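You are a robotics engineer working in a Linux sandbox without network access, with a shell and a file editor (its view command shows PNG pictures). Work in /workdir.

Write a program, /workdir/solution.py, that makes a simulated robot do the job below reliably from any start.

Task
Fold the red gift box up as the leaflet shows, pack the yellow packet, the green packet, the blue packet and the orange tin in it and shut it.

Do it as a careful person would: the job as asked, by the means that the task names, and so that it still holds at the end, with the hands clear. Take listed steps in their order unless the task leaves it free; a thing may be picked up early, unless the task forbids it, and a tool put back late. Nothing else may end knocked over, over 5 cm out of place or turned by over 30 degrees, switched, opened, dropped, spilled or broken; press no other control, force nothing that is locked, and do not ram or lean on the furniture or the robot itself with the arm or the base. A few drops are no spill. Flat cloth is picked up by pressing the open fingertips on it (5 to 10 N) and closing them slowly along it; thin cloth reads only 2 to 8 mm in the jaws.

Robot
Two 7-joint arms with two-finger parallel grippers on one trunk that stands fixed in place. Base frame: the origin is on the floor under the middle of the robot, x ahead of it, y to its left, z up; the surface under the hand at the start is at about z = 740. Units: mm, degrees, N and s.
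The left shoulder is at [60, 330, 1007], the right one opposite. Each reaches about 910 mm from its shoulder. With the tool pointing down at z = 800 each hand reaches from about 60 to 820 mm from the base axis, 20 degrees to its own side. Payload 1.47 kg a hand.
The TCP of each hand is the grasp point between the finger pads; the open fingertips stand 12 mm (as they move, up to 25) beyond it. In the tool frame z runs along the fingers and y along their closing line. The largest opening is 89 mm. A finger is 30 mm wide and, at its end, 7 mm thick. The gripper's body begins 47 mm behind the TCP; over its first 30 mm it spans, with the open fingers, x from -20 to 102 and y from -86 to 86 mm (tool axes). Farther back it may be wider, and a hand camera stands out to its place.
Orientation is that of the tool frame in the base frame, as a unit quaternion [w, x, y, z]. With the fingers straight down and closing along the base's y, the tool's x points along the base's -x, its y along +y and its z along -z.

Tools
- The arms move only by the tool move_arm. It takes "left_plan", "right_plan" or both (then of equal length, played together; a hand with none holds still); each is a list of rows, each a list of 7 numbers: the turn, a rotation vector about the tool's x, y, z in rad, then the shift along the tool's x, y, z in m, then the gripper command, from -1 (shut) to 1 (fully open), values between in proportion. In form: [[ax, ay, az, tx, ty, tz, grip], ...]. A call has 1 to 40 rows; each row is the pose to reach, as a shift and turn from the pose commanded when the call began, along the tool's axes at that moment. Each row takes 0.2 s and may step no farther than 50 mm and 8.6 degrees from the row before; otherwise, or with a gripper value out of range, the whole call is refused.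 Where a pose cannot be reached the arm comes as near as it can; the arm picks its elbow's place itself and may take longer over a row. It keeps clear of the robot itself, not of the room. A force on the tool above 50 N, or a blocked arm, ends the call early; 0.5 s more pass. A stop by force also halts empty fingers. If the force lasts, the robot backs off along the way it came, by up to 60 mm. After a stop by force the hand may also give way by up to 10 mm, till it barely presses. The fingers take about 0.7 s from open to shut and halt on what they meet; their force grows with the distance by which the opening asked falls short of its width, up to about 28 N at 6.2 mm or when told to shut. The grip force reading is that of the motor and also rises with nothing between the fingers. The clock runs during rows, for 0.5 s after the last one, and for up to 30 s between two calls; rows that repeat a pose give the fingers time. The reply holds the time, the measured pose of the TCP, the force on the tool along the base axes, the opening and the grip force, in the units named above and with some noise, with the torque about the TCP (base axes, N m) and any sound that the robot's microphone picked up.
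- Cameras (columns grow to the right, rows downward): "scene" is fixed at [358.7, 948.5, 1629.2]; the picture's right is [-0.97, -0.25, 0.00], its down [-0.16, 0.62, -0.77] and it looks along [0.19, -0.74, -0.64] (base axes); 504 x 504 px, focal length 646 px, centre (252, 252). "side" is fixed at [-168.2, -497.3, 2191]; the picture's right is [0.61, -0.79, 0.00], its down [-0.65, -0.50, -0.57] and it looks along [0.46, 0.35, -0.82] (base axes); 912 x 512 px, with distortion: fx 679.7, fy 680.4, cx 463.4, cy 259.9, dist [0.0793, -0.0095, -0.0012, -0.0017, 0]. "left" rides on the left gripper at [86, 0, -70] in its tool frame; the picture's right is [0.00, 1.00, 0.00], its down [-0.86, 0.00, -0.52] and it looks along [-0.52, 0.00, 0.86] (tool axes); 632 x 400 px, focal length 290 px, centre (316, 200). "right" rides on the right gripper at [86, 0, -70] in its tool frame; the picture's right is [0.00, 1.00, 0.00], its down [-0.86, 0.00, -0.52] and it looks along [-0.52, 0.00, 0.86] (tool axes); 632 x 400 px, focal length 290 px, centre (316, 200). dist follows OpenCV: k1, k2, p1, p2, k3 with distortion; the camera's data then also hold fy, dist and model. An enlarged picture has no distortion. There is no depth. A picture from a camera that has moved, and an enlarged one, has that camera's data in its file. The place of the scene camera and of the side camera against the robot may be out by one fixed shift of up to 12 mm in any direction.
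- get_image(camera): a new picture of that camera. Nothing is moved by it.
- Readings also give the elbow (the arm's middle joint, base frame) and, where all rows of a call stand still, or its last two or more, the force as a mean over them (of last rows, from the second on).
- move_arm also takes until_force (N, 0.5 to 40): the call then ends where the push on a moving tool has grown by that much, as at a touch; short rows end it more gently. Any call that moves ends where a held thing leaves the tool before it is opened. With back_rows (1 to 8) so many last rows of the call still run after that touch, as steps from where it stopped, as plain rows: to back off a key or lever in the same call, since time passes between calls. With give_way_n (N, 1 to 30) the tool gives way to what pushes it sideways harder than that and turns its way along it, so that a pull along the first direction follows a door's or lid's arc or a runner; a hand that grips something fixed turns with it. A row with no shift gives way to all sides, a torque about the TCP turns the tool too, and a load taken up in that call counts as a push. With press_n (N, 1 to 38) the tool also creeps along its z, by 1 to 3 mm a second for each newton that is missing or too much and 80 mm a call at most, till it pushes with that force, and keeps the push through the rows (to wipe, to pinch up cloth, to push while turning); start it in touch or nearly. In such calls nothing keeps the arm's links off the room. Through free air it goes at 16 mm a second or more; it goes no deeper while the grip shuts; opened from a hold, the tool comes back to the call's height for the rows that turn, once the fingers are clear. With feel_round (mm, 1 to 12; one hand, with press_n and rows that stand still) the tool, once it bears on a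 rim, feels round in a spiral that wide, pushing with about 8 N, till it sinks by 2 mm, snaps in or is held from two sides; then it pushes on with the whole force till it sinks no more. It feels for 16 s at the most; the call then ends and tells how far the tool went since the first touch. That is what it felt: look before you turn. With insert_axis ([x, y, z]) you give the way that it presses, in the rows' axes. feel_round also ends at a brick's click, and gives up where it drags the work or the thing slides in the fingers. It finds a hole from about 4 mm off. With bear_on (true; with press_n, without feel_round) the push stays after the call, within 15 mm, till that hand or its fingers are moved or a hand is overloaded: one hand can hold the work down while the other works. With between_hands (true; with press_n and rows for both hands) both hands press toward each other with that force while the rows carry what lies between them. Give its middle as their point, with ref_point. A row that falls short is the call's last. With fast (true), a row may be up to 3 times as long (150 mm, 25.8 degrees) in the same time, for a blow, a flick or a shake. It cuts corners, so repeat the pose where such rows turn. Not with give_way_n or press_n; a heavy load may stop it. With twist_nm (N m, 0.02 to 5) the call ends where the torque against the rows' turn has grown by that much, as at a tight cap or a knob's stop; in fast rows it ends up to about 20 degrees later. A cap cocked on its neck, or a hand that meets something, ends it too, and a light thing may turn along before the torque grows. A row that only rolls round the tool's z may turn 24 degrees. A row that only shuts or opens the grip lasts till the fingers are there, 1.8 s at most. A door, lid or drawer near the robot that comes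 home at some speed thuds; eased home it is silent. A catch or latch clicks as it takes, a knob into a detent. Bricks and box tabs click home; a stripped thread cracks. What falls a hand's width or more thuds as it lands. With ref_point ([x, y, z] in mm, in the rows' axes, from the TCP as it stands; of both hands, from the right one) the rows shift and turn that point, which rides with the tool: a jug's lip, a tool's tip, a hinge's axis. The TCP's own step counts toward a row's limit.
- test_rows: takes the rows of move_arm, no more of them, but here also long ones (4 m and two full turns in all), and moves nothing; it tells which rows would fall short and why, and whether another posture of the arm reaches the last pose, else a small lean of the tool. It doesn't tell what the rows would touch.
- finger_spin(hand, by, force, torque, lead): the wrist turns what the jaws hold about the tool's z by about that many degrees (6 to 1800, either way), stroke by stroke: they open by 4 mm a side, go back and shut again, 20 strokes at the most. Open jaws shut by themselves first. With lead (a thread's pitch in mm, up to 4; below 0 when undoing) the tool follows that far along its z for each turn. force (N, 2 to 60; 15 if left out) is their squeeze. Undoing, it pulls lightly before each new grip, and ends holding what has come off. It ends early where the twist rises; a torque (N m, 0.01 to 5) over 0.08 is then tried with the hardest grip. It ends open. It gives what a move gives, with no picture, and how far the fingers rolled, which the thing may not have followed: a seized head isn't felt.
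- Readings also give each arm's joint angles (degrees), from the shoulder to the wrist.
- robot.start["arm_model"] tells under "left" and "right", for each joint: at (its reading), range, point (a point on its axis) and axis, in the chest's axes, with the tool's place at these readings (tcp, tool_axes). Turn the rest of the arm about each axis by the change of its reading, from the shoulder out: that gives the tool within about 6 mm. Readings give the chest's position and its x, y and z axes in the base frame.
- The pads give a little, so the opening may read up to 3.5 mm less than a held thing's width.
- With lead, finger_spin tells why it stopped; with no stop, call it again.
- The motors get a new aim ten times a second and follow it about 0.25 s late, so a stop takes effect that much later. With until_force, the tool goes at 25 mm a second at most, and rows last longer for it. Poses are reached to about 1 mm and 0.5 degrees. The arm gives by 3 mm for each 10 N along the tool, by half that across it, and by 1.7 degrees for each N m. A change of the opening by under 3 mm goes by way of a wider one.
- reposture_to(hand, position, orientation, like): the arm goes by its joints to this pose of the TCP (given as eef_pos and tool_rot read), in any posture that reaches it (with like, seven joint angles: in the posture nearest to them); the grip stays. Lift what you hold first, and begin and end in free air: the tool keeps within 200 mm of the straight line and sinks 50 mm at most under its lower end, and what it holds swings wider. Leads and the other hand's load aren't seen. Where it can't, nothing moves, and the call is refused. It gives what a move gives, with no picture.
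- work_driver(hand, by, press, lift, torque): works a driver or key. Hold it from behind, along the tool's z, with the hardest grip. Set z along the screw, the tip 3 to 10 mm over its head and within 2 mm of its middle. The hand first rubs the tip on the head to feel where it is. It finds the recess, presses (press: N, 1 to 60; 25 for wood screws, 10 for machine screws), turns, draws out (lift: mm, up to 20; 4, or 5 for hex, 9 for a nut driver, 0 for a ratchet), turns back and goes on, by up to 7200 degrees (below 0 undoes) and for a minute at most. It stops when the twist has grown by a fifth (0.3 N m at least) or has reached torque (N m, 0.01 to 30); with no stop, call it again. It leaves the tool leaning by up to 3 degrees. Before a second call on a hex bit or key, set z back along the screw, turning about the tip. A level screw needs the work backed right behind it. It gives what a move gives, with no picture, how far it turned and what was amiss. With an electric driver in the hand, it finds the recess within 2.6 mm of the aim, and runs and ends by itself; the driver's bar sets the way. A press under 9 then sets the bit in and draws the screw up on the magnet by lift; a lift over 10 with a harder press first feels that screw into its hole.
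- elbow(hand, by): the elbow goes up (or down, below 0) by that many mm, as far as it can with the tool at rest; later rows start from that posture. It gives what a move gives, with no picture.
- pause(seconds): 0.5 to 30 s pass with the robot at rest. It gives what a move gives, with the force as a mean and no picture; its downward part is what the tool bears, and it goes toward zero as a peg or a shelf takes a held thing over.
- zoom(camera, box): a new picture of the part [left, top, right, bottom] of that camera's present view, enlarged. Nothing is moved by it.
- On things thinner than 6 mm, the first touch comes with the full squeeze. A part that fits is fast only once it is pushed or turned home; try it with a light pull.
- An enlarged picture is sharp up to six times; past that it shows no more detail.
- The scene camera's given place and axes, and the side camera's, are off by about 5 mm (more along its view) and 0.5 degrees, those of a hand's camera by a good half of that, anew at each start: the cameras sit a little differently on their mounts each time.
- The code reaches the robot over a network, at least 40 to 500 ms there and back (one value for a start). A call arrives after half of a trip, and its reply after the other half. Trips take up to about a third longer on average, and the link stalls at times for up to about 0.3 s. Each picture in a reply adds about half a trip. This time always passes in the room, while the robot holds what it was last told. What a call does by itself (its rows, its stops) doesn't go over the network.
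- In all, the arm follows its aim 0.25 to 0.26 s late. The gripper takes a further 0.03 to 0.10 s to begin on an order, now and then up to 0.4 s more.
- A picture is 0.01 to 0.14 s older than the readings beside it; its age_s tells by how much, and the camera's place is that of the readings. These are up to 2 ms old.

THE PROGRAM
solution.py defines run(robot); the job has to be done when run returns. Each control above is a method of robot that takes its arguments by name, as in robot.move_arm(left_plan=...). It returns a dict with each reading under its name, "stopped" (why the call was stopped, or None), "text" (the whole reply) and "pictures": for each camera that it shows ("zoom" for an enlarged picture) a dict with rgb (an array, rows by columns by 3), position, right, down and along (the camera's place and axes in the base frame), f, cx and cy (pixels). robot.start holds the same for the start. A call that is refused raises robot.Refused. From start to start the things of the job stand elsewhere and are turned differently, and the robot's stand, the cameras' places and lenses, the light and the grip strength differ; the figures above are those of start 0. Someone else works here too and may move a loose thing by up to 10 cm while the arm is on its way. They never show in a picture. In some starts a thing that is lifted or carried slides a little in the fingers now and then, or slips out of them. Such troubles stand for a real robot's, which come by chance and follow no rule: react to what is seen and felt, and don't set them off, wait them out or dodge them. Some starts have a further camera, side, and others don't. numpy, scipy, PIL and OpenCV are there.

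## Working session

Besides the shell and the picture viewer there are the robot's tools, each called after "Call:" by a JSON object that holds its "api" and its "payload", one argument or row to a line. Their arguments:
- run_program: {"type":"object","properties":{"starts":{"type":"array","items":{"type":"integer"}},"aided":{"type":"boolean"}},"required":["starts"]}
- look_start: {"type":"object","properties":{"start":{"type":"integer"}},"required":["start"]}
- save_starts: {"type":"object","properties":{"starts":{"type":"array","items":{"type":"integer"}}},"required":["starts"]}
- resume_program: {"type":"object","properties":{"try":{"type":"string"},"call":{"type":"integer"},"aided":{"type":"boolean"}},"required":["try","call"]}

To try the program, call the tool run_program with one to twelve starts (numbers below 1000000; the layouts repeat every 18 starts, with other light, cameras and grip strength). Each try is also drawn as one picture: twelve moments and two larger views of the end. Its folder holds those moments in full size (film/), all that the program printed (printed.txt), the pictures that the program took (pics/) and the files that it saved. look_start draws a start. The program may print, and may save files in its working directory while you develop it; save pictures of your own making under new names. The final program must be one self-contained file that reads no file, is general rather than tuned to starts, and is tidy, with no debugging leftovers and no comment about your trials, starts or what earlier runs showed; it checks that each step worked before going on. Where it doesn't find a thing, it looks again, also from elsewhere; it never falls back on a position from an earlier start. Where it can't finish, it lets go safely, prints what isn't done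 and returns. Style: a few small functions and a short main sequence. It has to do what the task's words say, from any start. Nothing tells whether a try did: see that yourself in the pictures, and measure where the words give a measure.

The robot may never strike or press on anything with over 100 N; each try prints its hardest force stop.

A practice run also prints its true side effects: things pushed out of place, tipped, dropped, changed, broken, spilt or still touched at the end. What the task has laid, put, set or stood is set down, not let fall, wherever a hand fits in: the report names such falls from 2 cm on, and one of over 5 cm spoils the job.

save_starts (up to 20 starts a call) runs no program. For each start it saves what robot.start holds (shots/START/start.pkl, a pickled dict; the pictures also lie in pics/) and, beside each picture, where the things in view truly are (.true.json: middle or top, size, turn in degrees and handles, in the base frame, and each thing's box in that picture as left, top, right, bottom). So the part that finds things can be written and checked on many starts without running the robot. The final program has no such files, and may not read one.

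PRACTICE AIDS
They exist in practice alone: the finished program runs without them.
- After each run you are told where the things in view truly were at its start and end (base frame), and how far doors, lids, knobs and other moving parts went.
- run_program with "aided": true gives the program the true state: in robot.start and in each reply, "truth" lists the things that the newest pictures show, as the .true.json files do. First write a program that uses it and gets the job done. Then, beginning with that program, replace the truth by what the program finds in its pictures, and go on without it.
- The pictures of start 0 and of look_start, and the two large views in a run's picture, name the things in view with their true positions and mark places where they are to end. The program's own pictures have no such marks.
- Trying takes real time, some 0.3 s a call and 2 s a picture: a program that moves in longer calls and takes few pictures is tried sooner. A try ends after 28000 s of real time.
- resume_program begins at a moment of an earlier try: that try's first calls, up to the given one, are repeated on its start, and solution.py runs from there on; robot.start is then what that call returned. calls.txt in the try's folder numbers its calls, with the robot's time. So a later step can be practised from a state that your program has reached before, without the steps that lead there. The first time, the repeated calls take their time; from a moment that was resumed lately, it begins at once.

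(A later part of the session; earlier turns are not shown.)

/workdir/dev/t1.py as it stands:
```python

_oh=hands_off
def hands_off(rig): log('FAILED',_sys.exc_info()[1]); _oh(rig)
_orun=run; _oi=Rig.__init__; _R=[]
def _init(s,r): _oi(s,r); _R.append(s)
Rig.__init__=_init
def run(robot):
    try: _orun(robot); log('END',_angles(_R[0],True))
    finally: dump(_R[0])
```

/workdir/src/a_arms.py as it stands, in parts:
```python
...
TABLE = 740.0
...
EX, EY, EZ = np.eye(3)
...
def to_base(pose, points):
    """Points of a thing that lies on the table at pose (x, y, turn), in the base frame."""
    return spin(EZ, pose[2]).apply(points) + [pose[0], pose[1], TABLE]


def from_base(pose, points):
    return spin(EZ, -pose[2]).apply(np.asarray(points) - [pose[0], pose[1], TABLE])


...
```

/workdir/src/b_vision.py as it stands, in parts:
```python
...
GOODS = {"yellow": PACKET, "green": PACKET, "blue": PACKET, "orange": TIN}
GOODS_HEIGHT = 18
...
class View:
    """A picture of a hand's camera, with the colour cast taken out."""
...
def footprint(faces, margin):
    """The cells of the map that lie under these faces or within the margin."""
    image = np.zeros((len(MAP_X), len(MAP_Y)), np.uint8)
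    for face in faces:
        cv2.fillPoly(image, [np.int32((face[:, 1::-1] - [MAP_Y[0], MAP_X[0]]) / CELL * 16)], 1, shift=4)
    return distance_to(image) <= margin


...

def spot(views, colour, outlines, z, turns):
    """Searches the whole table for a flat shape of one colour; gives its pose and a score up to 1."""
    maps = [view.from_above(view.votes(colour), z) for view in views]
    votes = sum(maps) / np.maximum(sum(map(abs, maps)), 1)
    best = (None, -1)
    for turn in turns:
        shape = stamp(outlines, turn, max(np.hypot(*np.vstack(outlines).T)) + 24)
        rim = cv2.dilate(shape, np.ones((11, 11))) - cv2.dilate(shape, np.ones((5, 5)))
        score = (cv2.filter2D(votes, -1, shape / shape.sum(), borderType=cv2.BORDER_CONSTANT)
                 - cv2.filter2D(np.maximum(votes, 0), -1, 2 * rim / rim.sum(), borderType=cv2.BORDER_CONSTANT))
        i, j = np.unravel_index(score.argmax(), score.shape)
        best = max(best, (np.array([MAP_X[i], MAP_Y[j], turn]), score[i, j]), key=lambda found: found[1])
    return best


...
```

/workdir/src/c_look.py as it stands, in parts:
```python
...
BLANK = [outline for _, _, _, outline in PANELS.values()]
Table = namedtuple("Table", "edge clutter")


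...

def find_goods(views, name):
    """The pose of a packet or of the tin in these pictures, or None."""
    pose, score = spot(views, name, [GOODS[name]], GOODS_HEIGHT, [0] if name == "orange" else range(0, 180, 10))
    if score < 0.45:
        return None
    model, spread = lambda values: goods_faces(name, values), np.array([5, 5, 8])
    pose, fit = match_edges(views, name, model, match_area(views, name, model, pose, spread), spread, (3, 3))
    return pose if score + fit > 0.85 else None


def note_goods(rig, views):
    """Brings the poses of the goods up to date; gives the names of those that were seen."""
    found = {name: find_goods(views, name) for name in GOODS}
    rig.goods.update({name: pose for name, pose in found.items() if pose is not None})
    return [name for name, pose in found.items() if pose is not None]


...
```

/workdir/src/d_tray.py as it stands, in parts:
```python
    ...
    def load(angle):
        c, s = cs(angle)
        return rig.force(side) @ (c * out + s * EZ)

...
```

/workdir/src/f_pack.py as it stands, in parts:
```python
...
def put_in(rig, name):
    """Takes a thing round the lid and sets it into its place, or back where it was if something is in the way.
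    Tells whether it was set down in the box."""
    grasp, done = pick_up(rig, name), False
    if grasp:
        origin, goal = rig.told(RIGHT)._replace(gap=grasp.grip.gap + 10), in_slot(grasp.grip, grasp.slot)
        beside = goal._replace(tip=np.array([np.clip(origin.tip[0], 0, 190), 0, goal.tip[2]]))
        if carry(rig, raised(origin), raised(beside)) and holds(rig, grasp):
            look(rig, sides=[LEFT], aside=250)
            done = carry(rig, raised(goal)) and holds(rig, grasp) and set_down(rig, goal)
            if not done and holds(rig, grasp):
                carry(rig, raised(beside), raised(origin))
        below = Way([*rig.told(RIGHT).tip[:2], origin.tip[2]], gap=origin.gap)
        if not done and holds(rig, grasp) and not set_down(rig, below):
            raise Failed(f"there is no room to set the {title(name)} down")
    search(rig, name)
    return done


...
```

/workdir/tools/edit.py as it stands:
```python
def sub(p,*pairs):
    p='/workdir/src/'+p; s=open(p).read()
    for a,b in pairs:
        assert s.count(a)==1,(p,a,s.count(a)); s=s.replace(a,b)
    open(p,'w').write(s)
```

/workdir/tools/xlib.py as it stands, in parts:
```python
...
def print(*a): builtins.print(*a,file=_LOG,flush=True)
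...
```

```bash
cd /workdir/tools && python - <<'E'
from edit import sub
sub('b_vision.py',
('''def spot(views, colour, outlines, z, turns):''','''def spot(views, colour, outlines, z, turns, doubt=0):'''),
('''        score = (cv2.filter2D(votes, -1, shape / shape.sum(), borderType=cv2.BORDER_CONSTANT)
''','''        score = (cv2.filter2D(votes, -1, shape / shape.sum(), borderType=cv2.BORDER_CONSTANT) - doubt
'''))
sub('c_look.py',
('''def find_goods(views, name):
    """The pose of a packet or of the tin in these pictures, or None."""
    pose, score = spot(views, name, [GOODS[name]], GOODS_HEIGHT, [0] if name == "orange" else range(0, 180, 10))
''','''def find_goods(rig, views, name):
    """The pose of a packet or of the tin in these pictures, or None. Other things have much the same
    colours, so a match counts for less if it is far from where the thing was and from its way into the box."""
    turns, doubt = [0] if name == "orange" else range(0, 180, 10), 0
    if name in rig.goods:
        doubt = 0.4 * ~footprint([np.array([rig.goods[name], to_base(rig.box, BESIDE * EX), rig.box])], 150)
    pose, score = spot(views, name, [GOODS[name]], GOODS_HEIGHT, turns, doubt)
'''),
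('''find_goods(views, name) for name in GOODS}''','''find_goods(rig, views, name) for name in GOODS}'''),
('''Table = namedtuple("Table", "edge clutter")
''','''BESIDE = 190  # X at which the goods are carried round the lid
Table = namedtuple("Table", "edge clutter")
'''))
sub('f_pack.py',('np.clip(origin.tip[0], 0, 190)','np.clip(origin.tip[0], 0, BESIDE)'))
E
cat > t.py <<'E'
from prog import *
import pickle,types
for run,n in (('073_start37',291),('073_start37',343),('073_start37',349),('071_start34',309),('073_start47',356),('071_start23',340),('073_start46',326),('073_start41',369)):
    d='/workdir/runs/'+run; S=pickle.load(open(d+'/state.pkl','rb'))[0]; vs,T=pickle.load(open(f'{d}/goods{n:03d}.pkl','rb')); views=[View(p,m) for p,m in vs]
    rig=types.SimpleNamespace(box=S[n]['box'],goods=dict(S[n-1]['goods']))
    if n in(343,349): rig.goods=dict(S[340]['goods'])
    print(run,n,*[k[0]+str(from_base(rig.box,[*rig.goods[k][:2],TABLE])[:2].round()) for k in note_goods(rig,views)])
E
python t.py; cd ..; tools/build.sh dev/trace.py dev/t1.py
```

```text
073_start37 291 y[211. -10.] g[203.  76.]
073_start37 343
073_start37 349
071_start34 309 g[256.  16.] b[174.  34.] o[268. 101.]
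073_start47 356 y[-2. 38.] g[-61.   0.] b[164.  -2.]
071_start23 340 b[281. 207.]
073_start46 326 g[189.   1.] b[255. 148.] o[204. 357.]
073_start41 369 o[256. 222.]
```

Call:
{"api": "run_program", "payload": {
  "starts": [48,49,50,51,52,53,55,58,60,66,73,76]
}}

```text
start 48: the program ran to its end; ended at 824 s after 383 calls; force stops 0; side effects: none; picture: runs/074_start48/film.png
truly, at the start (base frame, mm): red gift box middle [552.0, 278.0, 741.0], turned -93.0 degrees; yellow packet middle [378.0, 16.0, 749.0], turned -47.0 degrees; red gift box inside top [554.0, 278.0, 743.0], turned -93.0 degrees; green packet middle [478.0, -47.0, 749.0], turned -175.0 degrees; blue packet middle [538.0, 67.0, 749.0], turned -162.0 degrees; orange tin middle [618.0, -42.0, 749.0], turned 82.0 degrees; red gift box left front ear middle [465.0, 409.0, 741.0], turned to -0.0 degrees (shut 90.0, open 0.0); red gift box wall top middle [431.0, 285.0, 741.0], turned to -0.0 degrees (shut 90.0, open 0.0); red gift box front wall middle [459.0, 283.0, 741.0], turned to -0.0 degrees (shut 90.0, open 0.0); red gift box left side middle [559.0, 404.0, 741.0], turned to 0.0 degrees (shut 90.0, open 0.0); red gift box inner wall middle [403.0, 287.0, 741.0], turned to -0.0 degrees (shut 90.0, open 0.0); herb basket middle [519.0, -125.0, 767.0], turned 90.0 degrees; spreader disc middle [414.0, -130.0, 748.0], turned 90.0 degrees; red tea plaque middle [384.0, -240.0, 766.0], turned -90.0 degrees; riser stem middle [634.0, -135.0, 822.0], turned 90.0 degrees; red gift box left back ear middle [653.0, 398.0, 741.0], turned to 0.0 degrees (shut 90.0, open 0.0)
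truly, at the end (base frame, mm): red gift box middle [414.0, 241.0, 741.0], turned -90.0 degrees; yellow packet middle [452.0, 239.0, 752.0], turned 91.0 degrees; red gift box inside top [415.0, 241.0, 743.0], turned -90.0 degrees; green packet middle [414.0, 303.0, 752.0], turned 2.0 degrees; blue packet middle [415.0, 177.0, 752.0], turned -179.0 degrees; orange tin middle [392.0, 240.0, 752.0], turned 156.0 degrees; red gift box left lid wing middle [417.0, 337.0, 772.0], turned to 92.7 degrees (shut 90.0, open 0.0); red gift box right lid wing middle [419.0, 145.0, 772.0], turned to 93.1 degrees (shut 90.0, open 0.0); red gift box left side middle [413.0, 342.0, 766.0], turned to 89.5 degrees (shut 90.0, open 0.0); red gift box right side middle [414.0, 139.0, 766.0], turned to 89.5 degrees (shut 90.0, open 0.0); red gift box left front ear middle [347.0, 312.0, 766.0], turned to 89.6 degrees (shut 90.0, open 0.0); red gift box left back ear middle [479.0, 315.0, 766.0], turned to 89.4 degrees (shut 90.0, open 0.0); red gift box right front ear middle [348.0, 168.0, 766.0], turned to 89.6 degrees (shut 90.0, open 0.0); red gift box right back ear middle [480.0, 167.0, 766.0], turned to 89.4 degrees (shut 90.0, open 0.0); red gift box lid middle [421.0, 241.0, 790.0], turned to 92.7 degrees (shut 90.0, open 0.0); red gift box wall top middle [347.0, 240.0, 790.0], turned to 91.0 degrees (shut 90.0, open 0.0)
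truly, parts that move: red gift box left front ear turns from 90 (shut) to 0 (open) degrees: -0 at the start, -2 to 144.9 on the way, 89.6 at the end; red gift box wall top turns from 90 (shut) to 0 (open) degrees: -0 at the start, -0.1 to 97.9 on the way, 91 at the end; red gift box front wall turns from 90 (shut) to 0 (open) degrees: -0 at the start, -0.1 to 90.6 on the way, 89.4 at the end; red gift box left side turns from 90 (shut) to 0 (open) degrees: 0 at the start, 0 to 135.3 on the way, 89.5 at the end; red gift box inner wall turns from 90 (shut) to 0 (open) degrees: -0 at the start, -0 to 109.8 on the way, 88.1 at the end; red gift box left back ear turns from 90 (shut) to 0 (open) degrees: 0 at the start, -1.9 to 150.8 on the way, 89.4 at the end; red gift box right front ear turns from 90 (shut) to 0 (open) degrees: -0 at the start, -1.1 to 145.9 on the way, 89.6 at the end; red gift box right side turns from 90 (shut) to 0 (open) degrees: 0 at the start, 0 to 134.8 on the way, 89.5 at the end

start 49: the program ran to its end; ended at 913 s after 408 calls; force stops 0; side effects: none; picture: runs/074_start49/film.png
truly, at the start (base frame, mm): red gift box middle [504.0, 23.0, 741.0], turned -87.0 degrees; yellow packet middle [275.0, -39.0, 749.0], turned 57.0 degrees; red gift box inside top [505.0, 23.0, 743.0], turned -87.0 degrees; green packet middle [358.0, -213.0, 749.0], turned -103.0 degrees; blue packet middle [491.0, -222.0, 749.0], turned -48.0 degrees; orange tin middle [655.0, -215.0, 749.0], turned -65.0 degrees; riser stem middle [534.0, -335.0, 822.0], turned 90.0 degrees; herb basket middle [419.0, -325.0, 767.0], turned 90.0 degrees; spreader disc middle [314.0, -330.0, 748.0], turned 90.0 degrees; red tea plaque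 middle [284.0, -440.0, 766.0], turned -90.0 degrees; brass gourd urn middle [436.0, -531.0, 814.0], turned -90.0 degrees; red gift box right front ear middle [414.0, -107.0, 741.0], turned to -0.0 degrees (shut 90.0, open 0.0); red gift box right side middle [509.0, -103.0, 741.0], turned to 0.0 degrees (shut 90.0, open 0.0); red gift box wall top middle [382.0, 18.0, 741.0], turned to -0.0 degrees (shut 90.0, open 0.0); red gift box front wall middle [410.0, 19.0, 741.0], turned to -0.0 degrees (shut 90.0, open 0.0); red gift box inner wall middle [355.0, 17.0, 741.0], turned to -0.0 degrees (shut 90.0, open 0.0)
truly, at the end (base frame, mm): red gift box middle [415.0, 100.0, 741.0], turned -88.0 degrees; yellow packet middle [452.0, 99.0, 752.0], turned -88.0 degrees; red gift box inside top [416.0, 100.0, 743.0], turned -88.0 degrees; green packet middle [413.0, 163.0, 752.0], turned -178.0 degrees; blue packet middle [419.0, 35.0, 752.0], turned 2.0 degrees; orange tin middle [396.0, 97.0, 752.0], turned 146.0 degrees; red gift box left lid wing middle [416.0, 197.0, 772.0], turned to 89.2 degrees (shut 90.0, open 0.0); red gift box right lid wing middle [421.0, 4.0, 772.0], turned to 92.1 degrees (shut 90.0, open 0.0); red gift box left side middle [412.0, 201.0, 766.0], turned to 89.5 degrees (shut 90.0, open 0.0); red gift box right side middle [417.0, -2.0, 766.0], turned to 89.5 degrees (shut 90.0, open 0.0); red gift box left back ear middle [479.0, 176.0, 766.0], turned to 89.4 degrees (shut 90.0, open 0.0); red gift box left front ear middle [347.0, 170.0, 766.0], turned to 89.6 degrees (shut 90.0, open 0.0); red gift box right back ear middle [483.0, 27.0, 766.0], turned to 89.4 degrees (shut 90.0, open 0.0); red gift box right front ear middle [351.0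, 26.0, 766.0], turned to 89.6 degrees (shut 90.0, open 0.0); red gift box lid middle [422.0, 100.0, 791.0], turned to 92.5 degrees (shut 90.0, open 0.0); red gift box wall top middle [349.0, 98.0, 790.0], turned to 91.1 degrees (shut 90.0, open 0.0)
truly, parts that move: red gift box right front ear turns from 90 (shut) to 0 (open) degrees: -0 at the start, -1.2 to 146.3 on the way, 89.6 at the end; red gift box right side turns from 90 (shut) to 0 (open) degrees: 0 at the start, 0 to 134.9 on the way, 89.5 at the end; red gift box wall top turns from 90 (shut) to 0 (open) degrees: -0 at the start, -0.1 to 98.3 on the way, 91.1 at the end; red gift box front wall turns from 90 (shut) to 0 (open) degrees: -0 at the start, -0.1 to 90.6 on the way, 89.4 at the end; red gift box inner wall turns from 90 (shut) to 0 (open) degrees: -0 at the start, -0 to 108.7 on the way, 88.1 at the end; red gift box left front ear turns from 90 (shut) to 0 (open) degrees: -0 at the start, -0 to 145.4 on the way, 89.6 at the end; red gift box left side turns from 90 (shut) to 0 (open) degrees: 0 at the start, 0 to 134.1 on the way, 89.5 at the end; red gift box right back ear turns from 90 (shut) to 0 (open) degrees: 0 at the start, -1.2 to 152 on the way, 89.4 at the end

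start 50: the program ran to its end; ended at 925 s after 418 calls; force stops 0; side effects: none; picture: runs/074_start50/film.png
truly, at the start (base frame, mm): red gift box middle [549.0, 96.0, 741.0], turned 52.0 degrees; yellow packet middle [672.0, -139.0, 749.0], turned 165.0 degrees; red gift box inside top [548.0, 97.0, 743.0], turned 52.0 degrees; green packet middle [343.0, -189.0, 749.0], turned 71.0 degrees; blue packet middle [662.0, -255.0, 749.0], turned 103.0 degrees; orange tin middle [450.0, -116.0, 749.0], turned 90.0 degrees; red gift box back wall middle [475.0, 154.0, 741.0], turned to -0.0 degrees (shut 90.0, open 0.0); red gift box right back ear middle [554.0, 252.0, 741.0], turned to 0.0 degrees (shut 90.0, open 0.0); red gift box right side middle [627.0, 195.0, 741.0], turned to 0.0 degrees (shut 90.0, open 0.0); red gift box lid middle [406.0, 209.0, 741.0], turned to -0.0 degrees (shut 90.0, open 0.0); red gift box right lid wing middle [475.0, 301.0, 741.0], turned to 0.0 degrees (shut 90.0, open 0.0); red gift box left back ear middle [398.0, 55.0, 741.0], turned to 0.0 degrees (shut 90.0, open 0.0); red gift box front wall middle [622.0, 38.0, 741.0], turned to -0.0 degrees (shut 90.0, open 0.0); brown dosing spoon middle [684.0, 283.0, 774.0], turned 0.0 degrees; red gift box right front ear middle [702.0, 136.0, 741.0], turned to -0.0 degrees (shut 90.0, open 0.0); red gift box left side middle [471.0, -3.0, 741.0], turned to 0.0 degrees (shut 90.0, open 0.0)
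truly, at the end (base frame, mm): red gift box middle [409.0, 102.0, 741.0], turned -90.0 degrees; yellow packet middle [446.0, 102.0, 752.0], turned -89.0 degrees; red gift box inside top [411.0, 102.0, 743.0], turned -90.0 degrees; green packet middle [408.0, 167.0, 752.0], turned -1.0 degrees; blue packet middle [410.0, 37.0, 752.0], turned -179.0 degrees; orange tin middle [386.0, 103.0, 752.0], turned -151.0 degrees; red gift box left lid wing middle [413.0, 198.0, 772.0], turned to 93.7 degrees (shut 90.0, open 0.0); red gift box right lid wing middle [414.0, 7.0, 772.0], turned to 97.0 degrees (shut 90.0, open 0.0); red gift box left side middle [408.0, 204.0, 766.0], turned to 89.5 degrees (shut 90.0, open 0.0); red gift box right side middle [410.0, 0.0, 766.0], turned to 89.5 degrees (shut 90.0, open 0.0); red gift box left front ear middle [343.0, 174.0, 766.0], turned to 89.6 degrees (shut 90.0, open 0.0); red gift box left back ear middle [475.0, 177.0, 766.0], turned to 89.4 degrees (shut 90.0, open 0.0); red gift box right back ear middle [476.0, 28.0, 766.0], turned to 89.4 degrees (shut 90.0, open 0.0); red gift box right front ear middle [344.0, 29.0, 766.0], turned to 89.6 degrees (shut 90.0, open 0.0); red gift box lid middle [416.0, 102.0, 790.0], turned to 92.6 degrees (shut 90.0, open 0.0); red gift box wall top middle [343.0, 101.0, 791.0], turned to 88.9 degrees (shut 90.0, open 0.0)
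truly, parts that move: red gift box back wall turns from 90 (shut) to 0 (open) degrees: -0 at the start, -1.6 to 70.9 on the way, 13.6 at the end; red gift box right back ear turns from 90 (shut) to 0 (open) degrees: 0 at the start, 0 to 154.4 on the way, 89.4 at the end; red gift box right side turns from 90 (shut) to 0 (open) degrees: 0 at the start, -0.1 to 133.4 on the way, 89.5 at the end; red gift box lid turns from 90 (shut) to 0 (open) degrees: -0 at the start, -0.5 to 92.6 on the way, 92.6 at the end; red gift box right lid wing turns from 90 (shut) to 0 (open) degrees: 0 at the start, -0.1 to 166.2 on the way, 97 at the end; red gift box left back ear turns from 90 (shut) to 0 (open) degrees: 0 at the start, -1.3 to 152.6 on the way, 89.4 at the end; red gift box front wall turns from 90 (shut) to 0 (open) degrees: -0 at the start, -0.2 to 90.8 on the way, 89.4 at the end; red gift box right front ear turns from 90 (shut) to 0 (open) degrees: -0 at the start, -0.1 to 147.9 on the way, 89.6 at the end

start 51: the program ran to its end; ended at 919 s after 420 calls; force stops 0; side effects: none; picture: runs/074_start51/film.png
truly, at the start (base frame, mm): red gift box middle [374.0, 152.0, 741.0], turned 9.0 degrees; yellow packet middle [258.0, -106.0, 749.0], turned 111.0 degrees; red gift box inside top [374.0, 154.0, 743.0], turned 9.0 degrees; green packet middle [453.0, -87.0, 749.0], turned 20.0 degrees; blue packet middle [640.0, -69.0, 749.0], turned -168.0 degrees; orange tin middle [365.0, -129.0, 749.0], turned -161.0 degrees; red gift box right side middle [499.0, 173.0, 741.0], turned to 0.0 degrees (shut 90.0, open 0.0); red gift box back wall middle [359.0, 245.0, 741.0], turned to -0.0 degrees (shut 90.0, open 0.0); red gift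 box right back ear middle [483.0, 265.0, 741.0], turned to 0.0 degrees (shut 90.0, open 0.0); red gift box front wall middle [389.0, 60.0, 741.0], turned to -0.0 degrees (shut 90.0, open 0.0); herb basket middle [419.0, -275.0, 767.0], turned 90.0 degrees; red gift box right front ear middle [514.0, 79.0, 741.0], turned to -0.0 degrees (shut 90.0, open 0.0); riser stem middle [534.0, -285.0, 822.0], turned 90.0 degrees; red gift box wall top middle [394.0, 32.0, 741.0], turned to -0.0 degrees (shut 90.0, open 0.0); red gift box lid middle [345.0, 332.0, 741.0], turned to -0.0 degrees (shut 90.0, open 0.0); red gift box right lid wing middle [458.0, 354.0, 741.0], turned to 0.0 degrees (shut 90.0, open 0.0)
truly, at the end (base frame, mm): red gift box middle [409.0, 122.0, 741.0], turned -88.0 degrees; yellow packet middle [446.0, 124.0, 752.0], turned 92.0 degrees; red gift box inside top [411.0, 122.0, 743.0], turned -88.0 degrees; green packet middle [408.0, 184.0, 752.0], turned 2.0 degrees; orange tin middle [389.0, 122.0, 752.0], turned -87.0 degrees; red gift box left lid wing middle [411.0, 219.0, 772.0], turned to 90.5 degrees (shut 90.0, open 0.0); red gift box right lid wing middle [416.0, 27.0, 772.0], turned to 95.6 degrees (shut 90.0, open 0.0); red gift box left side middle [406.0, 224.0, 766.0], turned to 89.5 degrees (shut 90.0, open 0.0); red gift box right side middle [412.0, 21.0, 766.0], turned to 89.5 degrees (shut 90.0, open 0.0); red gift box left back ear middle [473.0, 198.0, 766.0], turned to 89.4 degrees (shut 90.0, open 0.0); red gift box left front ear middle [341.0, 193.0, 766.0], turned to 89.6 degrees (shut 90.0, open 0.0); red gift box right back ear middle [477.0, 50.0, 766.0], turned to 89.4 degrees (shut 90.0, open 0.0); red gift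 box lid middle [416.0, 122.0, 790.0], turned to 92.6 degrees (shut 90.0, open 0.0); red gift box wall top middle [343.0, 120.0, 791.0], turned to 89.6 degrees (shut 90.0, open 0.0); red gift box lid flap middle [351.0, 121.0, 770.0], turned to 87.0 degrees (shut 90.0, open 0.0); red gift box inner wall middle [347.0, 121.0, 766.0], turned to 89.6 degrees (shut 90.0, open 0.0)
truly, parts that move: red gift box right side turns from 90 (shut) to 0 (open) degrees: 0 at the start, -0.1 to 135.3 on the way, 89.5 at the end; red gift box back wall turns from 90 (shut) to 0 (open) degrees: -0 at the start, -1.6 to 70.9 on the way, 13.8 at the end; red gift box right back ear turns from 90 (shut) to 0 (open) degrees: 0 at the start, -2 to 154.5 on the way, 89.4 at the end; red gift box front wall turns from 90 (shut) to 0 (open) degrees: -0 at the start, -0.2 to 90.8 on the way, 89.4 at the end; red gift box right front ear turns from 90 (shut) to 0 (open) degrees: -0 at the start, -2 to 146.6 on the way, 89.6 at the end; red gift box wall top turns from 90 (shut) to 0 (open) degrees: -0 at the start, -0.1 to 93.1 on the way, 89.6 at the end; red gift box lid turns from 90 (shut) to 0 (open) degrees: -0 at the start, -0.5 to 92.8 on the way, 92.6 at the end; red gift box right lid wing turns from 90 (shut) to 0 (open) degrees: 0 at the start, -0.1 to 163.6 on the way, 95.6 at the end

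start 52: the program ran to its end; ended at 961 s after 407 calls; force stops 0; side effects: none; picture: runs/074_start52/film.png
truly, at the start (base frame, mm): red gift box middle [533.0, 165.0, 741.0], turned -111.0 degrees; yellow packet middle [359.0, -57.0, 749.0], turned 11.0 degrees; red gift box inside top [535.0, 164.0, 743.0], turned -111.0 degrees; green packet middle [448.0, -94.0, 749.0], turned -107.0 degrees; blue packet middle [461.0, -11.0, 749.0], turned -4.0 degrees; orange tin middle [531.0, -103.0, 749.0], turned 101.0 degrees; riser stem middle [584.0, -185.0, 822.0], turned 90.0 degrees; herb basket middle [469.0, -175.0, 767.0], turned 90.0 degrees; red gift box left front ear middle [490.0, 316.0, 741.0], turned to -0.0 degrees (shut 90.0, open 0.0); spreader disc middle [364.0, -180.0, 748.0], turned 90.0 degrees; red gift box front wall middle [446.0, 198.0, 741.0], turned to -0.0 degrees (shut 90.0, open 0.0); red gift box wall top middle [420.0, 208.0, 741.0], turned to -0.0 degrees (shut 90.0, open 0.0); red gift box left side middle [579.0, 282.0, 741.0], turned to 0.0 degrees (shut 90.0, open 0.0); red gift box inner wall middle [394.0, 218.0, 741.0], turned to -0.0 degrees (shut 90.0, open 0.0); brass gourd urn middle [486.0, -381.0, 814.0], turned -90.0 degrees; red tea plaque middle [334.0, -290.0, 766.0], turned -90.0 degrees
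truly, at the end (base frame, mm): red gift box middle [422.0, 173.0, 741.0], turned -89.0 degrees; yellow packet middle [458.0, 174.0, 752.0], turned -89.0 degrees; red gift box inside top [424.0, 173.0, 743.0], turned -89.0 degrees; green packet middle [423.0, 237.0, 752.0], turned -180.0 degrees; blue packet middle [426.0, 111.0, 752.0], turned 2.0 degrees; orange tin middle [403.0, 174.0, 752.0], turned 172.0 degrees; red gift box left lid wing middle [425.0, 270.0, 773.0], turned to 91.6 degrees (shut 90.0, open 0.0); red gift box right lid wing middle [428.0, 76.0, 773.0], turned to 89.8 degrees (shut 90.0, open 0.0); red gift box left side middle [420.0, 275.0, 766.0], turned to 89.5 degrees (shut 90.0, open 0.0); red gift box right side middle [424.0, 71.0, 766.0], turned to 89.5 degrees (shut 90.0, open 0.0); red gift box left front ear middle [355.0, 244.0, 766.0], turned to 89.6 degrees (shut 90.0, open 0.0); red gift box left back ear middle [487.0, 248.0, 766.0], turned to 89.4 degrees (shut 90.0, open 0.0); red gift box right back ear middle [489.0, 100.0, 766.0], turned to 89.4 degrees (shut 90.0, open 0.0); red gift box right front ear middle [357.0, 99.0, 766.0], turned to 89.6 degrees (shut 90.0, open 0.0); red gift box lid middle [429.0, 173.0, 791.0], turned to 92.2 degrees (shut 90.0, open 0.0); red gift box wall top middle [356.0, 172.0, 791.0], turned to 89.1 degrees (shut 90.0, open 0.0)
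truly, parts that move: red gift box left front ear turns from 90 (shut) to 0 (open) degrees: -0 at the start, -0.4 to 147.5 on the way, 89.6 at the end; red gift box front wall turns from 90 (shut) to 0 (open) degrees: -0 at the start, -0.1 to 90.8 on the way, 89.4 at the end; red gift box wall top turns from 90 (shut) to 0 (open) degrees: -0 at the start, -0.1 to 93 on the way, 89.1 at the end; red gift box left side turns from 90 (shut) to 0 (open) degrees: 0 at the start, 0 to 134.4 on the way, 89.5 at the end; red gift box inner wall turns from 90 (shut) to 0 (open) degrees: -0 at the start, -0 to 122.2 on the way, 90 at the end; red gift box right back ear turns from 90 (shut) to 0 (open) degrees: 0 at the start, -2 to 152.8 on the way, 89.4 at the end; red gift box right side turns from 90 (shut) to 0 (open) degrees: 0 at the start, 0 to 135.4 on the way, 89.5 at the end; red gift box left back ear turns from 90 (shut) to 0 (open) degrees: 0 at the start, -0.4 to 153.1 on the way, 89.4 at the end

start 53: the program ran to its end; ended at 1090 s after 423 calls; force stops 0; side effects: none; picture: runs/074_start53/film.png
truly, at the start (base frame, mm): red gift box middle [489.0, 142.0, 741.0], turned 28.0 degrees; yellow packet middle [603.0, -162.0, 749.0], turned -1.0 degrees; red gift box inside top [489.0, 143.0, 743.0], turned 28.0 degrees; green packet middle [494.0, -134.0, 749.0], turned -122.0 degrees; blue packet middle [739.0, -23.0, 749.0], turned 71.0 degrees; orange tin middle [700.0, -130.0, 749.0], turned 161.0 degrees; herb basket middle [519.0, -275.0, 767.0], turned 90.0 degrees; spreader disc middle [414.0, -280.0, 748.0], turned 90.0 degrees; red gift box left front ear middle [423.0, -1.0, 741.0], turned to -0.0 degrees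 (shut 90.0, open 0.0); red gift box left side middle [378.0, 82.0, 741.0], turned to 0.0 degrees (shut 90.0, open 0.0); red gift box back wall middle [445.0, 224.0, 741.0], turned to -0.0 degrees (shut 90.0, open 0.0); red gift box left back ear middle [334.0, 164.0, 741.0], turned to 0.0 degrees (shut 90.0, open 0.0); red gift box front wall middle [534.0, 59.0, 741.0], turned to -0.0 degrees (shut 90.0, open 0.0); riser stem middle [634.0, -285.0, 822.0], turned 90.0 degrees; red gift box wall top middle [547.0, 35.0, 741.0], turned to -0.0 degrees (shut 90.0, open 0.0); red gift box inner wall middle [560.0, 11.0, 741.0], turned to -0.0 degrees (shut 90.0, open 0.0)
truly, at the end (base frame, mm): red gift box middle [415.0, 126.0, 741.0], turned -89.0 degrees; yellow packet middle [450.0, 127.0, 752.0], turned -89.0 degrees; red gift box inside top [417.0, 126.0, 743.0], turned -89.0 degrees; green packet middle [414.0, 187.0, 752.0], turned -180.0 degrees; blue packet middle [415.0, 63.0, 752.0], turned 1.0 degrees; orange tin middle [394.0, 126.0, 752.0], turned 85.0 degrees; red gift box left lid wing middle [418.0, 223.0, 772.0], turned to 89.9 degrees (shut 90.0, open 0.0); red gift box right lid wing middle [420.0, 30.0, 772.0], turned to 92.6 degrees (shut 90.0, open 0.0); red gift box left side middle [414.0, 228.0, 766.0], turned to 89.5 degrees (shut 90.0, open 0.0); red gift box right side middle [416.0, 24.0, 766.0], turned to 89.5 degrees (shut 90.0, open 0.0); red gift box left front ear middle [348.0, 198.0, 766.0], turned to 89.6 degrees (shut 90.0, open 0.0); red gift box left back ear middle [480.0, 201.0, 766.0], turned to 89.4 degrees (shut 90.0, open 0.0); red gift box right back ear middle [482.0, 53.0, 766.0], turned to 89.4 degrees (shut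 90.0, open 0.0); red gift box right front ear middle [350.0, 53.0, 766.0], turned to 89.6 degrees (shut 90.0, open 0.0); red gift box lid middle [422.0, 126.0, 790.0], turned to 92.7 degrees (shut 90.0, open 0.0); red gift box wall top middle [349.0, 126.0, 790.0], turned to 90.9 degrees (shut 90.0, open 0.0)
truly, parts that move: red gift box left front ear turns from 90 (shut) to 0 (open) degrees: -0 at the start, -0.9 to 146.9 on the way, 89.6 at the end; red gift box left side turns from 90 (shut) to 0 (open) degrees: 0 at the start, 0 to 134.6 on the way, 89.5 at the end; red gift box back wall turns from 90 (shut) to 0 (open) degrees: -0 at the start, -1.6 to 70.7 on the way, 15 at the end; red gift box left back ear turns from 90 (shut) to 0 (open) degrees: 0 at the start, -0.8 to 152.6 on the way, 89.4 at the end; red gift box front wall turns from 90 (shut) to 0 (open) degrees: -0 at the start, -0.1 to 90.6 on the way, 89.4 at the end; red gift box wall top turns from 90 (shut) to 0 (open) degrees: -0 at the start, -0 to 98.4 on the way, 90.9 at the end; red gift box inner wall turns from 90 (shut) to 0 (open) degrees: -0 at the start, -0 to 109 on the way, 88.2 at the end; red gift box lid turns from 90 (shut) to 0 (open) degrees: -0 at the start, -0.5 to 92.7 on the way, 92.7 at the end

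start 55: the program ran to its end; ended at 1600 s after 1024 calls; force stops 0; side effects: none; picture: runs/074_start55/film.png
truly, at the start (base frame, mm): red gift box middle [545.0, 239.0, 741.0], turned -79.0 degrees; yellow packet middle [440.0, 5.0, 749.0], turned -23.0 degrees; red gift box inside top [547.0, 239.0, 743.0], turned -79.0 degrees; green packet middle [526.0, 14.0, 749.0], turned -80.0 degrees; blue packet middle [667.0, -24.0, 749.0], turned -27.0 degrees; orange tin middle [799.0, 19.0, 749.0], turned -82.0 degrees; red tea plaque middle [434.0, -240.0, 766.0], turned -90.0 degrees; spreader disc middle [464.0, -130.0, 748.0], turned 90.0 degrees; herb basket middle [569.0, -125.0, 767.0], turned 90.0 degrees; red gift box inner wall middle [399.0, 209.0, 741.0], turned to -0.0 degrees (shut 90.0, open 0.0); red gift box left front ear middle [428.0, 343.0, 741.0], turned to -0.0 degrees (shut 90.0, open 0.0); red gift box wall top middle [426.0, 215.0, 741.0], turned to -0.0 degrees (shut 90.0, open 0.0); riser stem middle [684.0, -135.0, 822.0], turned 90.0 degrees; red gift box front wall middle [453.0, 220.0, 741.0], turned to -0.0 degrees (shut 90.0, open 0.0); brass gourd urn middle [586.0, -331.0, 814.0], turned -90.0 degrees; red gift box left side middle [521.0, 362.0, 741.0], turned to 0.0 degrees (shut 90.0, open 0.0)
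truly, at the end (base frame, mm): red gift box middle [441.0, 216.0, 741.0], turned -90.0 degrees; yellow packet middle [476.0, 214.0, 752.0], turned 90.0 degrees; red gift box inside top [443.0, 216.0, 743.0], turned -90.0 degrees; green packet middle [442.0, 278.0, 752.0], turned 0.0 degrees; blue packet middle [440.0, 155.0, 752.0], turned 0.0 degrees; orange tin middle [827.0, 86.0, 749.0], turned -88.0 degrees; red gift box right side middle [441.0, 114.0, 766.0], turned to 89.3 degrees (shut 90.0, open 0.0); red gift box left side middle [441.0, 318.0, 766.0], turned to 89.3 degrees (shut 90.0, open 0.0); red gift box right back ear middle [508.0, 141.0, 766.0], turned to 87.9 degrees (shut 90.0, open 0.0); red gift box right front ear middle [375.0, 144.0, 766.0], turned to 89.6 degrees (shut 90.0, open 0.0); red gift box left back ear middle [508.0, 290.0, 766.0], turned to 88.1 degrees (shut 90.0, open 0.0); red gift box left front ear middle [375.0, 289.0, 766.0], turned to 89.6 degrees (shut 90.0, open 0.0); red gift box right lid wing middle [613.0, 120.0, 793.0], turned to 93.9 degrees (shut 90.0, open 0.0); red gift box wall top middle [375.0, 216.0, 790.0], turned to 90.9 degrees (shut 90.0, open 0.0); red gift box left lid wing middle [614.0, 312.0, 793.0], turned to 89.8 degrees (shut 90.0, open 0.0); red gift box inner wall middle [379.0, 216.0, 766.0], turned to 88.3 degrees (shut 90.0, open 0.0)
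truly, parts that move: red gift box inner wall turns from 90 (shut) to 0 (open) degrees: -0 at the start, -0 to 109 on the way, 88.3 at the end; red gift box left front ear turns from 90 (shut) to 0 (open) degrees: -0 at the start, -0.9 to 147.8 on the way, 89.6 at the end; red gift box wall top turns from 90 (shut) to 0 (open) degrees: -0 at the start, -0 to 97.3 on the way, 90.9 at the end; red gift box front wall turns from 90 (shut) to 0 (open) degrees: -0 at the start, -0.1 to 90.6 on the way, 89.4 at the end; red gift box left side turns from 90 (shut) to 0 (open) degrees: 0 at the start, 0 to 134.7 on the way, 89.3 at the end; red gift box right front ear turns from 90 (shut) to 0 (open) degrees: -0 at the start, -1 to 145.6 on the way, 89.6 at the end; red gift box right side turns from 90 (shut) to 0 (open) degrees: 0 at the start, 0 to 134.7 on the way, 89.3 at the end; red gift box back wall turns from 90 (shut) to 0 (open) degrees: -0 at the start, -1.3 to 71.2 on the way, 10.7 at the end
Stopped: the orange tin is not in the box. Not done: pack the goods, shut the box.

start 58: the program ran to its end; ended at 910 s after 394 calls; force stops 0; side effects: none; picture: runs/074_start58/film.png
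truly, at the start (base frame, mm): red gift box middle [481.0, 223.0, 741.0], turned -85.0 degrees; yellow packet middle [459.0, -12.0, 749.0], turned 104.0 degrees; red gift box inside top [483.0, 223.0, 743.0], turned -85.0 degrees; green packet middle [567.0, -30.0, 749.0], turned -92.0 degrees; blue packet middle [657.0, -52.0, 749.0], turned -76.0 degrees; orange tin middle [755.0, 28.0, 749.0], turned -158.0 degrees; spreader disc middle [464.0, -130.0, 748.0], turned 90.0 degrees; herb basket middle [569.0, -125.0, 767.0], turned 90.0 degrees; red tea plaque middle [434.0, -240.0, 766.0], turned -90.0 degrees; red gift box front wall middle [388.0, 215.0, 741.0], turned to -0.0 degrees (shut 90.0, open 0.0); red gift box wall top middle [360.0, 213.0, 741.0], turned to -0.0 degrees (shut 90.0, open 0.0); red gift box inner wall middle [333.0, 211.0, 741.0], turned to -0.0 degrees (shut 90.0, open 0.0); red gift box right front ear middle [397.0, 90.0, 741.0], turned to -0.0 degrees (shut 90.0, open 0.0); red gift box right side middle [492.0, 97.0, 741.0], turned to 0.0 degrees (shut 90.0, open 0.0); riser stem middle [684.0, -135.0, 822.0], turned 90.0 degrees; red gift box left front ear middle [377.0, 341.0, 741.0], turned to -0.0 degrees (shut 90.0, open 0.0)
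truly, at the end (base frame, mm): red gift box middle [451.0, 212.0, 741.0], turned -90.0 degrees; yellow packet middle [490.0, 211.0, 752.0], turned -91.0 degrees; red gift box inside top [453.0, 212.0, 743.0], turned -90.0 degrees; green packet middle [456.0, 275.0, 752.0], turned -1.0 degrees; blue packet middle [453.0, 147.0, 752.0], turned 2.0 degrees; orange tin middle [433.0, 212.0, 752.0], turned -26.0 degrees; red gift box left lid wing middle [456.0, 309.0, 772.0], turned to 90.5 degrees (shut 90.0, open 0.0); red gift box right lid wing middle [455.0, 115.0, 772.0], turned to 89.5 degrees (shut 90.0, open 0.0); red gift box left side middle [452.0, 314.0, 766.0], turned to 89.5 degrees (shut 90.0, open 0.0); red gift box right side middle [451.0, 111.0, 766.0], turned to 89.5 degrees (shut 90.0, open 0.0); red gift box left back ear middle [518.0, 286.0, 766.0], turned to 89.4 degrees (shut 90.0, open 0.0); red gift box left front ear middle [386.0, 285.0, 766.0], turned to 89.6 degrees (shut 90.0, open 0.0); red gift box right front ear middle [385.0, 140.0, 766.0], turned to 89.6 degrees (shut 90.0, open 0.0); red gift box right back ear middle [517.0, 138.0, 766.0], turned to 89.4 degrees (shut 90.0, open 0.0); red gift box lid middle [459.0, 212.0, 790.0], turned to 92.7 degrees (shut 90.0, open 0.0); red gift box wall top middle [385.0, 213.0, 790.0], turned to 91.0 degrees (shut 90.0, open 0.0)
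truly, parts that move: red gift box front wall turns from 90 (shut) to 0 (open) degrees: -0 at the start, -0.1 to 90.6 on the way, 89.4 at the end; red gift box wall top turns from 90 (shut) to 0 (open) degrees: -0 at the start, -0.1 to 98.3 on the way, 91 at the end; red gift box inner wall turns from 90 (shut) to 0 (open) degrees: -0 at the start, -0 to 109.5 on the way, 88.2 at the end; red gift box right front ear turns from 90 (shut) to 0 (open) degrees: -0 at the start, -1.9 to 147.3 on the way, 89.6 at the end; red gift box right side turns from 90 (shut) to 0 (open) degrees: 0 at the start, 0 to 135.3 on the way, 89.5 at the end; red gift box left front ear turns from 90 (shut) to 0 (open) degrees: -0 at the start, -0.8 to 146.3 on the way, 89.6 at the end; red gift box left side turns from 90 (shut) to 0 (open) degrees: 0 at the start, 0 to 134.6 on the way, 89.5 at the end; red gift box back wall turns from 90 (shut) to 0 (open) degrees: -0 at the start, -1.5 to 71.6 on the way, 11.6 at the end

start 60: the program ran to its end; ended at 929 s after 412 calls; force stops 0; side effects: none; picture: runs/074_start60/film.png
truly, at the start (base frame, mm): red gift box middle [467.0, 225.0, 741.0], turned -85.0 degrees; yellow packet middle [383.0, -18.0, 749.0], turned 157.0 degrees; red gift box inside top [468.0, 226.0, 743.0], turned -85.0 degrees; green packet middle [509.0, 8.0, 749.0], turned 54.0 degrees; blue packet middle [634.0, 36.0, 749.0], turned -66.0 degrees; orange tin middle [734.0, 31.0, 749.0], turned -49.0 degrees; herb basket middle [519.0, -125.0, 767.0], turned 90.0 degrees; spreader disc middle [414.0, -130.0, 748.0], turned 90.0 degrees; red tea plaque middle [384.0, -240.0, 766.0], turned -90.0 degrees; riser stem middle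 [634.0, -135.0, 822.0], turned 90.0 degrees; red gift box left side middle [456.0, 351.0, 741.0], turned to 0.0 degrees (shut 90.0, open 0.0); red gift box back wall middle [560.0, 234.0, 741.0], turned to -0.0 degrees (shut 90.0, open 0.0); red gift box front wall middle [373.0, 217.0, 741.0], turned to -0.0 degrees (shut 90.0, open 0.0); red gift box left back ear middle [548.0, 359.0, 741.0], turned to 0.0 degrees (shut 90.0, open 0.0); red gift box left front ear middle [361.0, 343.0, 741.0], turned to -0.0 degrees (shut 90.0, open 0.0); red gift box wall top middle [346.0, 215.0, 741.0], turned to -0.0 degrees (shut 90.0, open 0.0)
truly, at the end (base frame, mm): red gift box middle [416.0, 232.0, 741.0], turned -90.0 degrees; yellow packet middle [455.0, 231.0, 752.0], turned -90.0 degrees; red gift box inside top [418.0, 232.0, 743.0], turned -90.0 degrees; green packet middle [417.0, 295.0, 752.0], turned -179.0 degrees; blue packet middle [418.0, 166.0, 752.0], turned 0.0 degrees; orange tin middle [397.0, 231.0, 752.0], turned 69.0 degrees; red gift box left lid wing middle [420.0, 328.0, 772.0], turned to 91.1 degrees (shut 90.0, open 0.0); red gift box right lid wing middle [421.0, 136.0, 772.0], turned to 95.6 degrees (shut 90.0, open 0.0); red gift box left side middle [416.0, 333.0, 766.0], turned to 89.5 degrees (shut 90.0, open 0.0); red gift box right side middle [417.0, 130.0, 766.0], turned to 89.5 degrees (shut 90.0, open 0.0); red gift box left back ear middle [482.0, 306.0, 766.0], turned to 89.4 degrees (shut 90.0, open 0.0); red gift box left front ear middle [350.0, 304.0, 766.0], turned to 89.6 degrees (shut 90.0, open 0.0); red gift box right front ear middle [351.0, 159.0, 766.0], turned to 89.6 degrees (shut 90.0, open 0.0); red gift box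 right back ear middle [483.0, 158.0, 766.0], turned to 89.4 degrees (shut 90.0, open 0.0); red gift box lid middle [424.0, 232.0, 791.0], turned to 92.5 degrees (shut 90.0, open 0.0); red gift box wall top middle [350.0, 231.0, 790.0], turned to 91.2 degrees (shut 90.0, open 0.0)
truly, parts that move: red gift box left side turns from 90 (shut) to 0 (open) degrees: 0 at the start, 0 to 135.6 on the way, 89.5 at the end; red gift box back wall turns from 90 (shut) to 0 (open) degrees: -0 at the start, -1.9 to 70.6 on the way, 12.3 at the end; red gift box front wall turns from 90 (shut) to 0 (open) degrees: -0 at the start, -0.1 to 90.6 on the way, 89.4 at the end; red gift box left back ear turns from 90 (shut) to 0 (open) degrees: 0 at the start, -2.4 to 150.6 on the way, 89.4 at the end; red gift box left front ear turns from 90 (shut) to 0 (open) degrees: -0 at the start, -2.5 to 147.7 on the way, 89.6 at the end; red gift box wall top turns from 90 (shut) to 0 (open) degrees: -0 at the start, -0 to 97.4 on the way, 91.2 at the end; red gift box right front ear turns from 90 (shut) to 0 (open) degrees: -0 at the start, -0.5 to 145.8 on the way, 89.6 at the end; red gift box right side turns from 90 (shut) to 0 (open) degrees: 0 at the start, -0.1 to 134.4 on the way, 89.5 at the end

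start 66: the program ran to its end; ended at 936 s after 386 calls; force stops 0; side effects: none; picture: runs/074_start66/film.png
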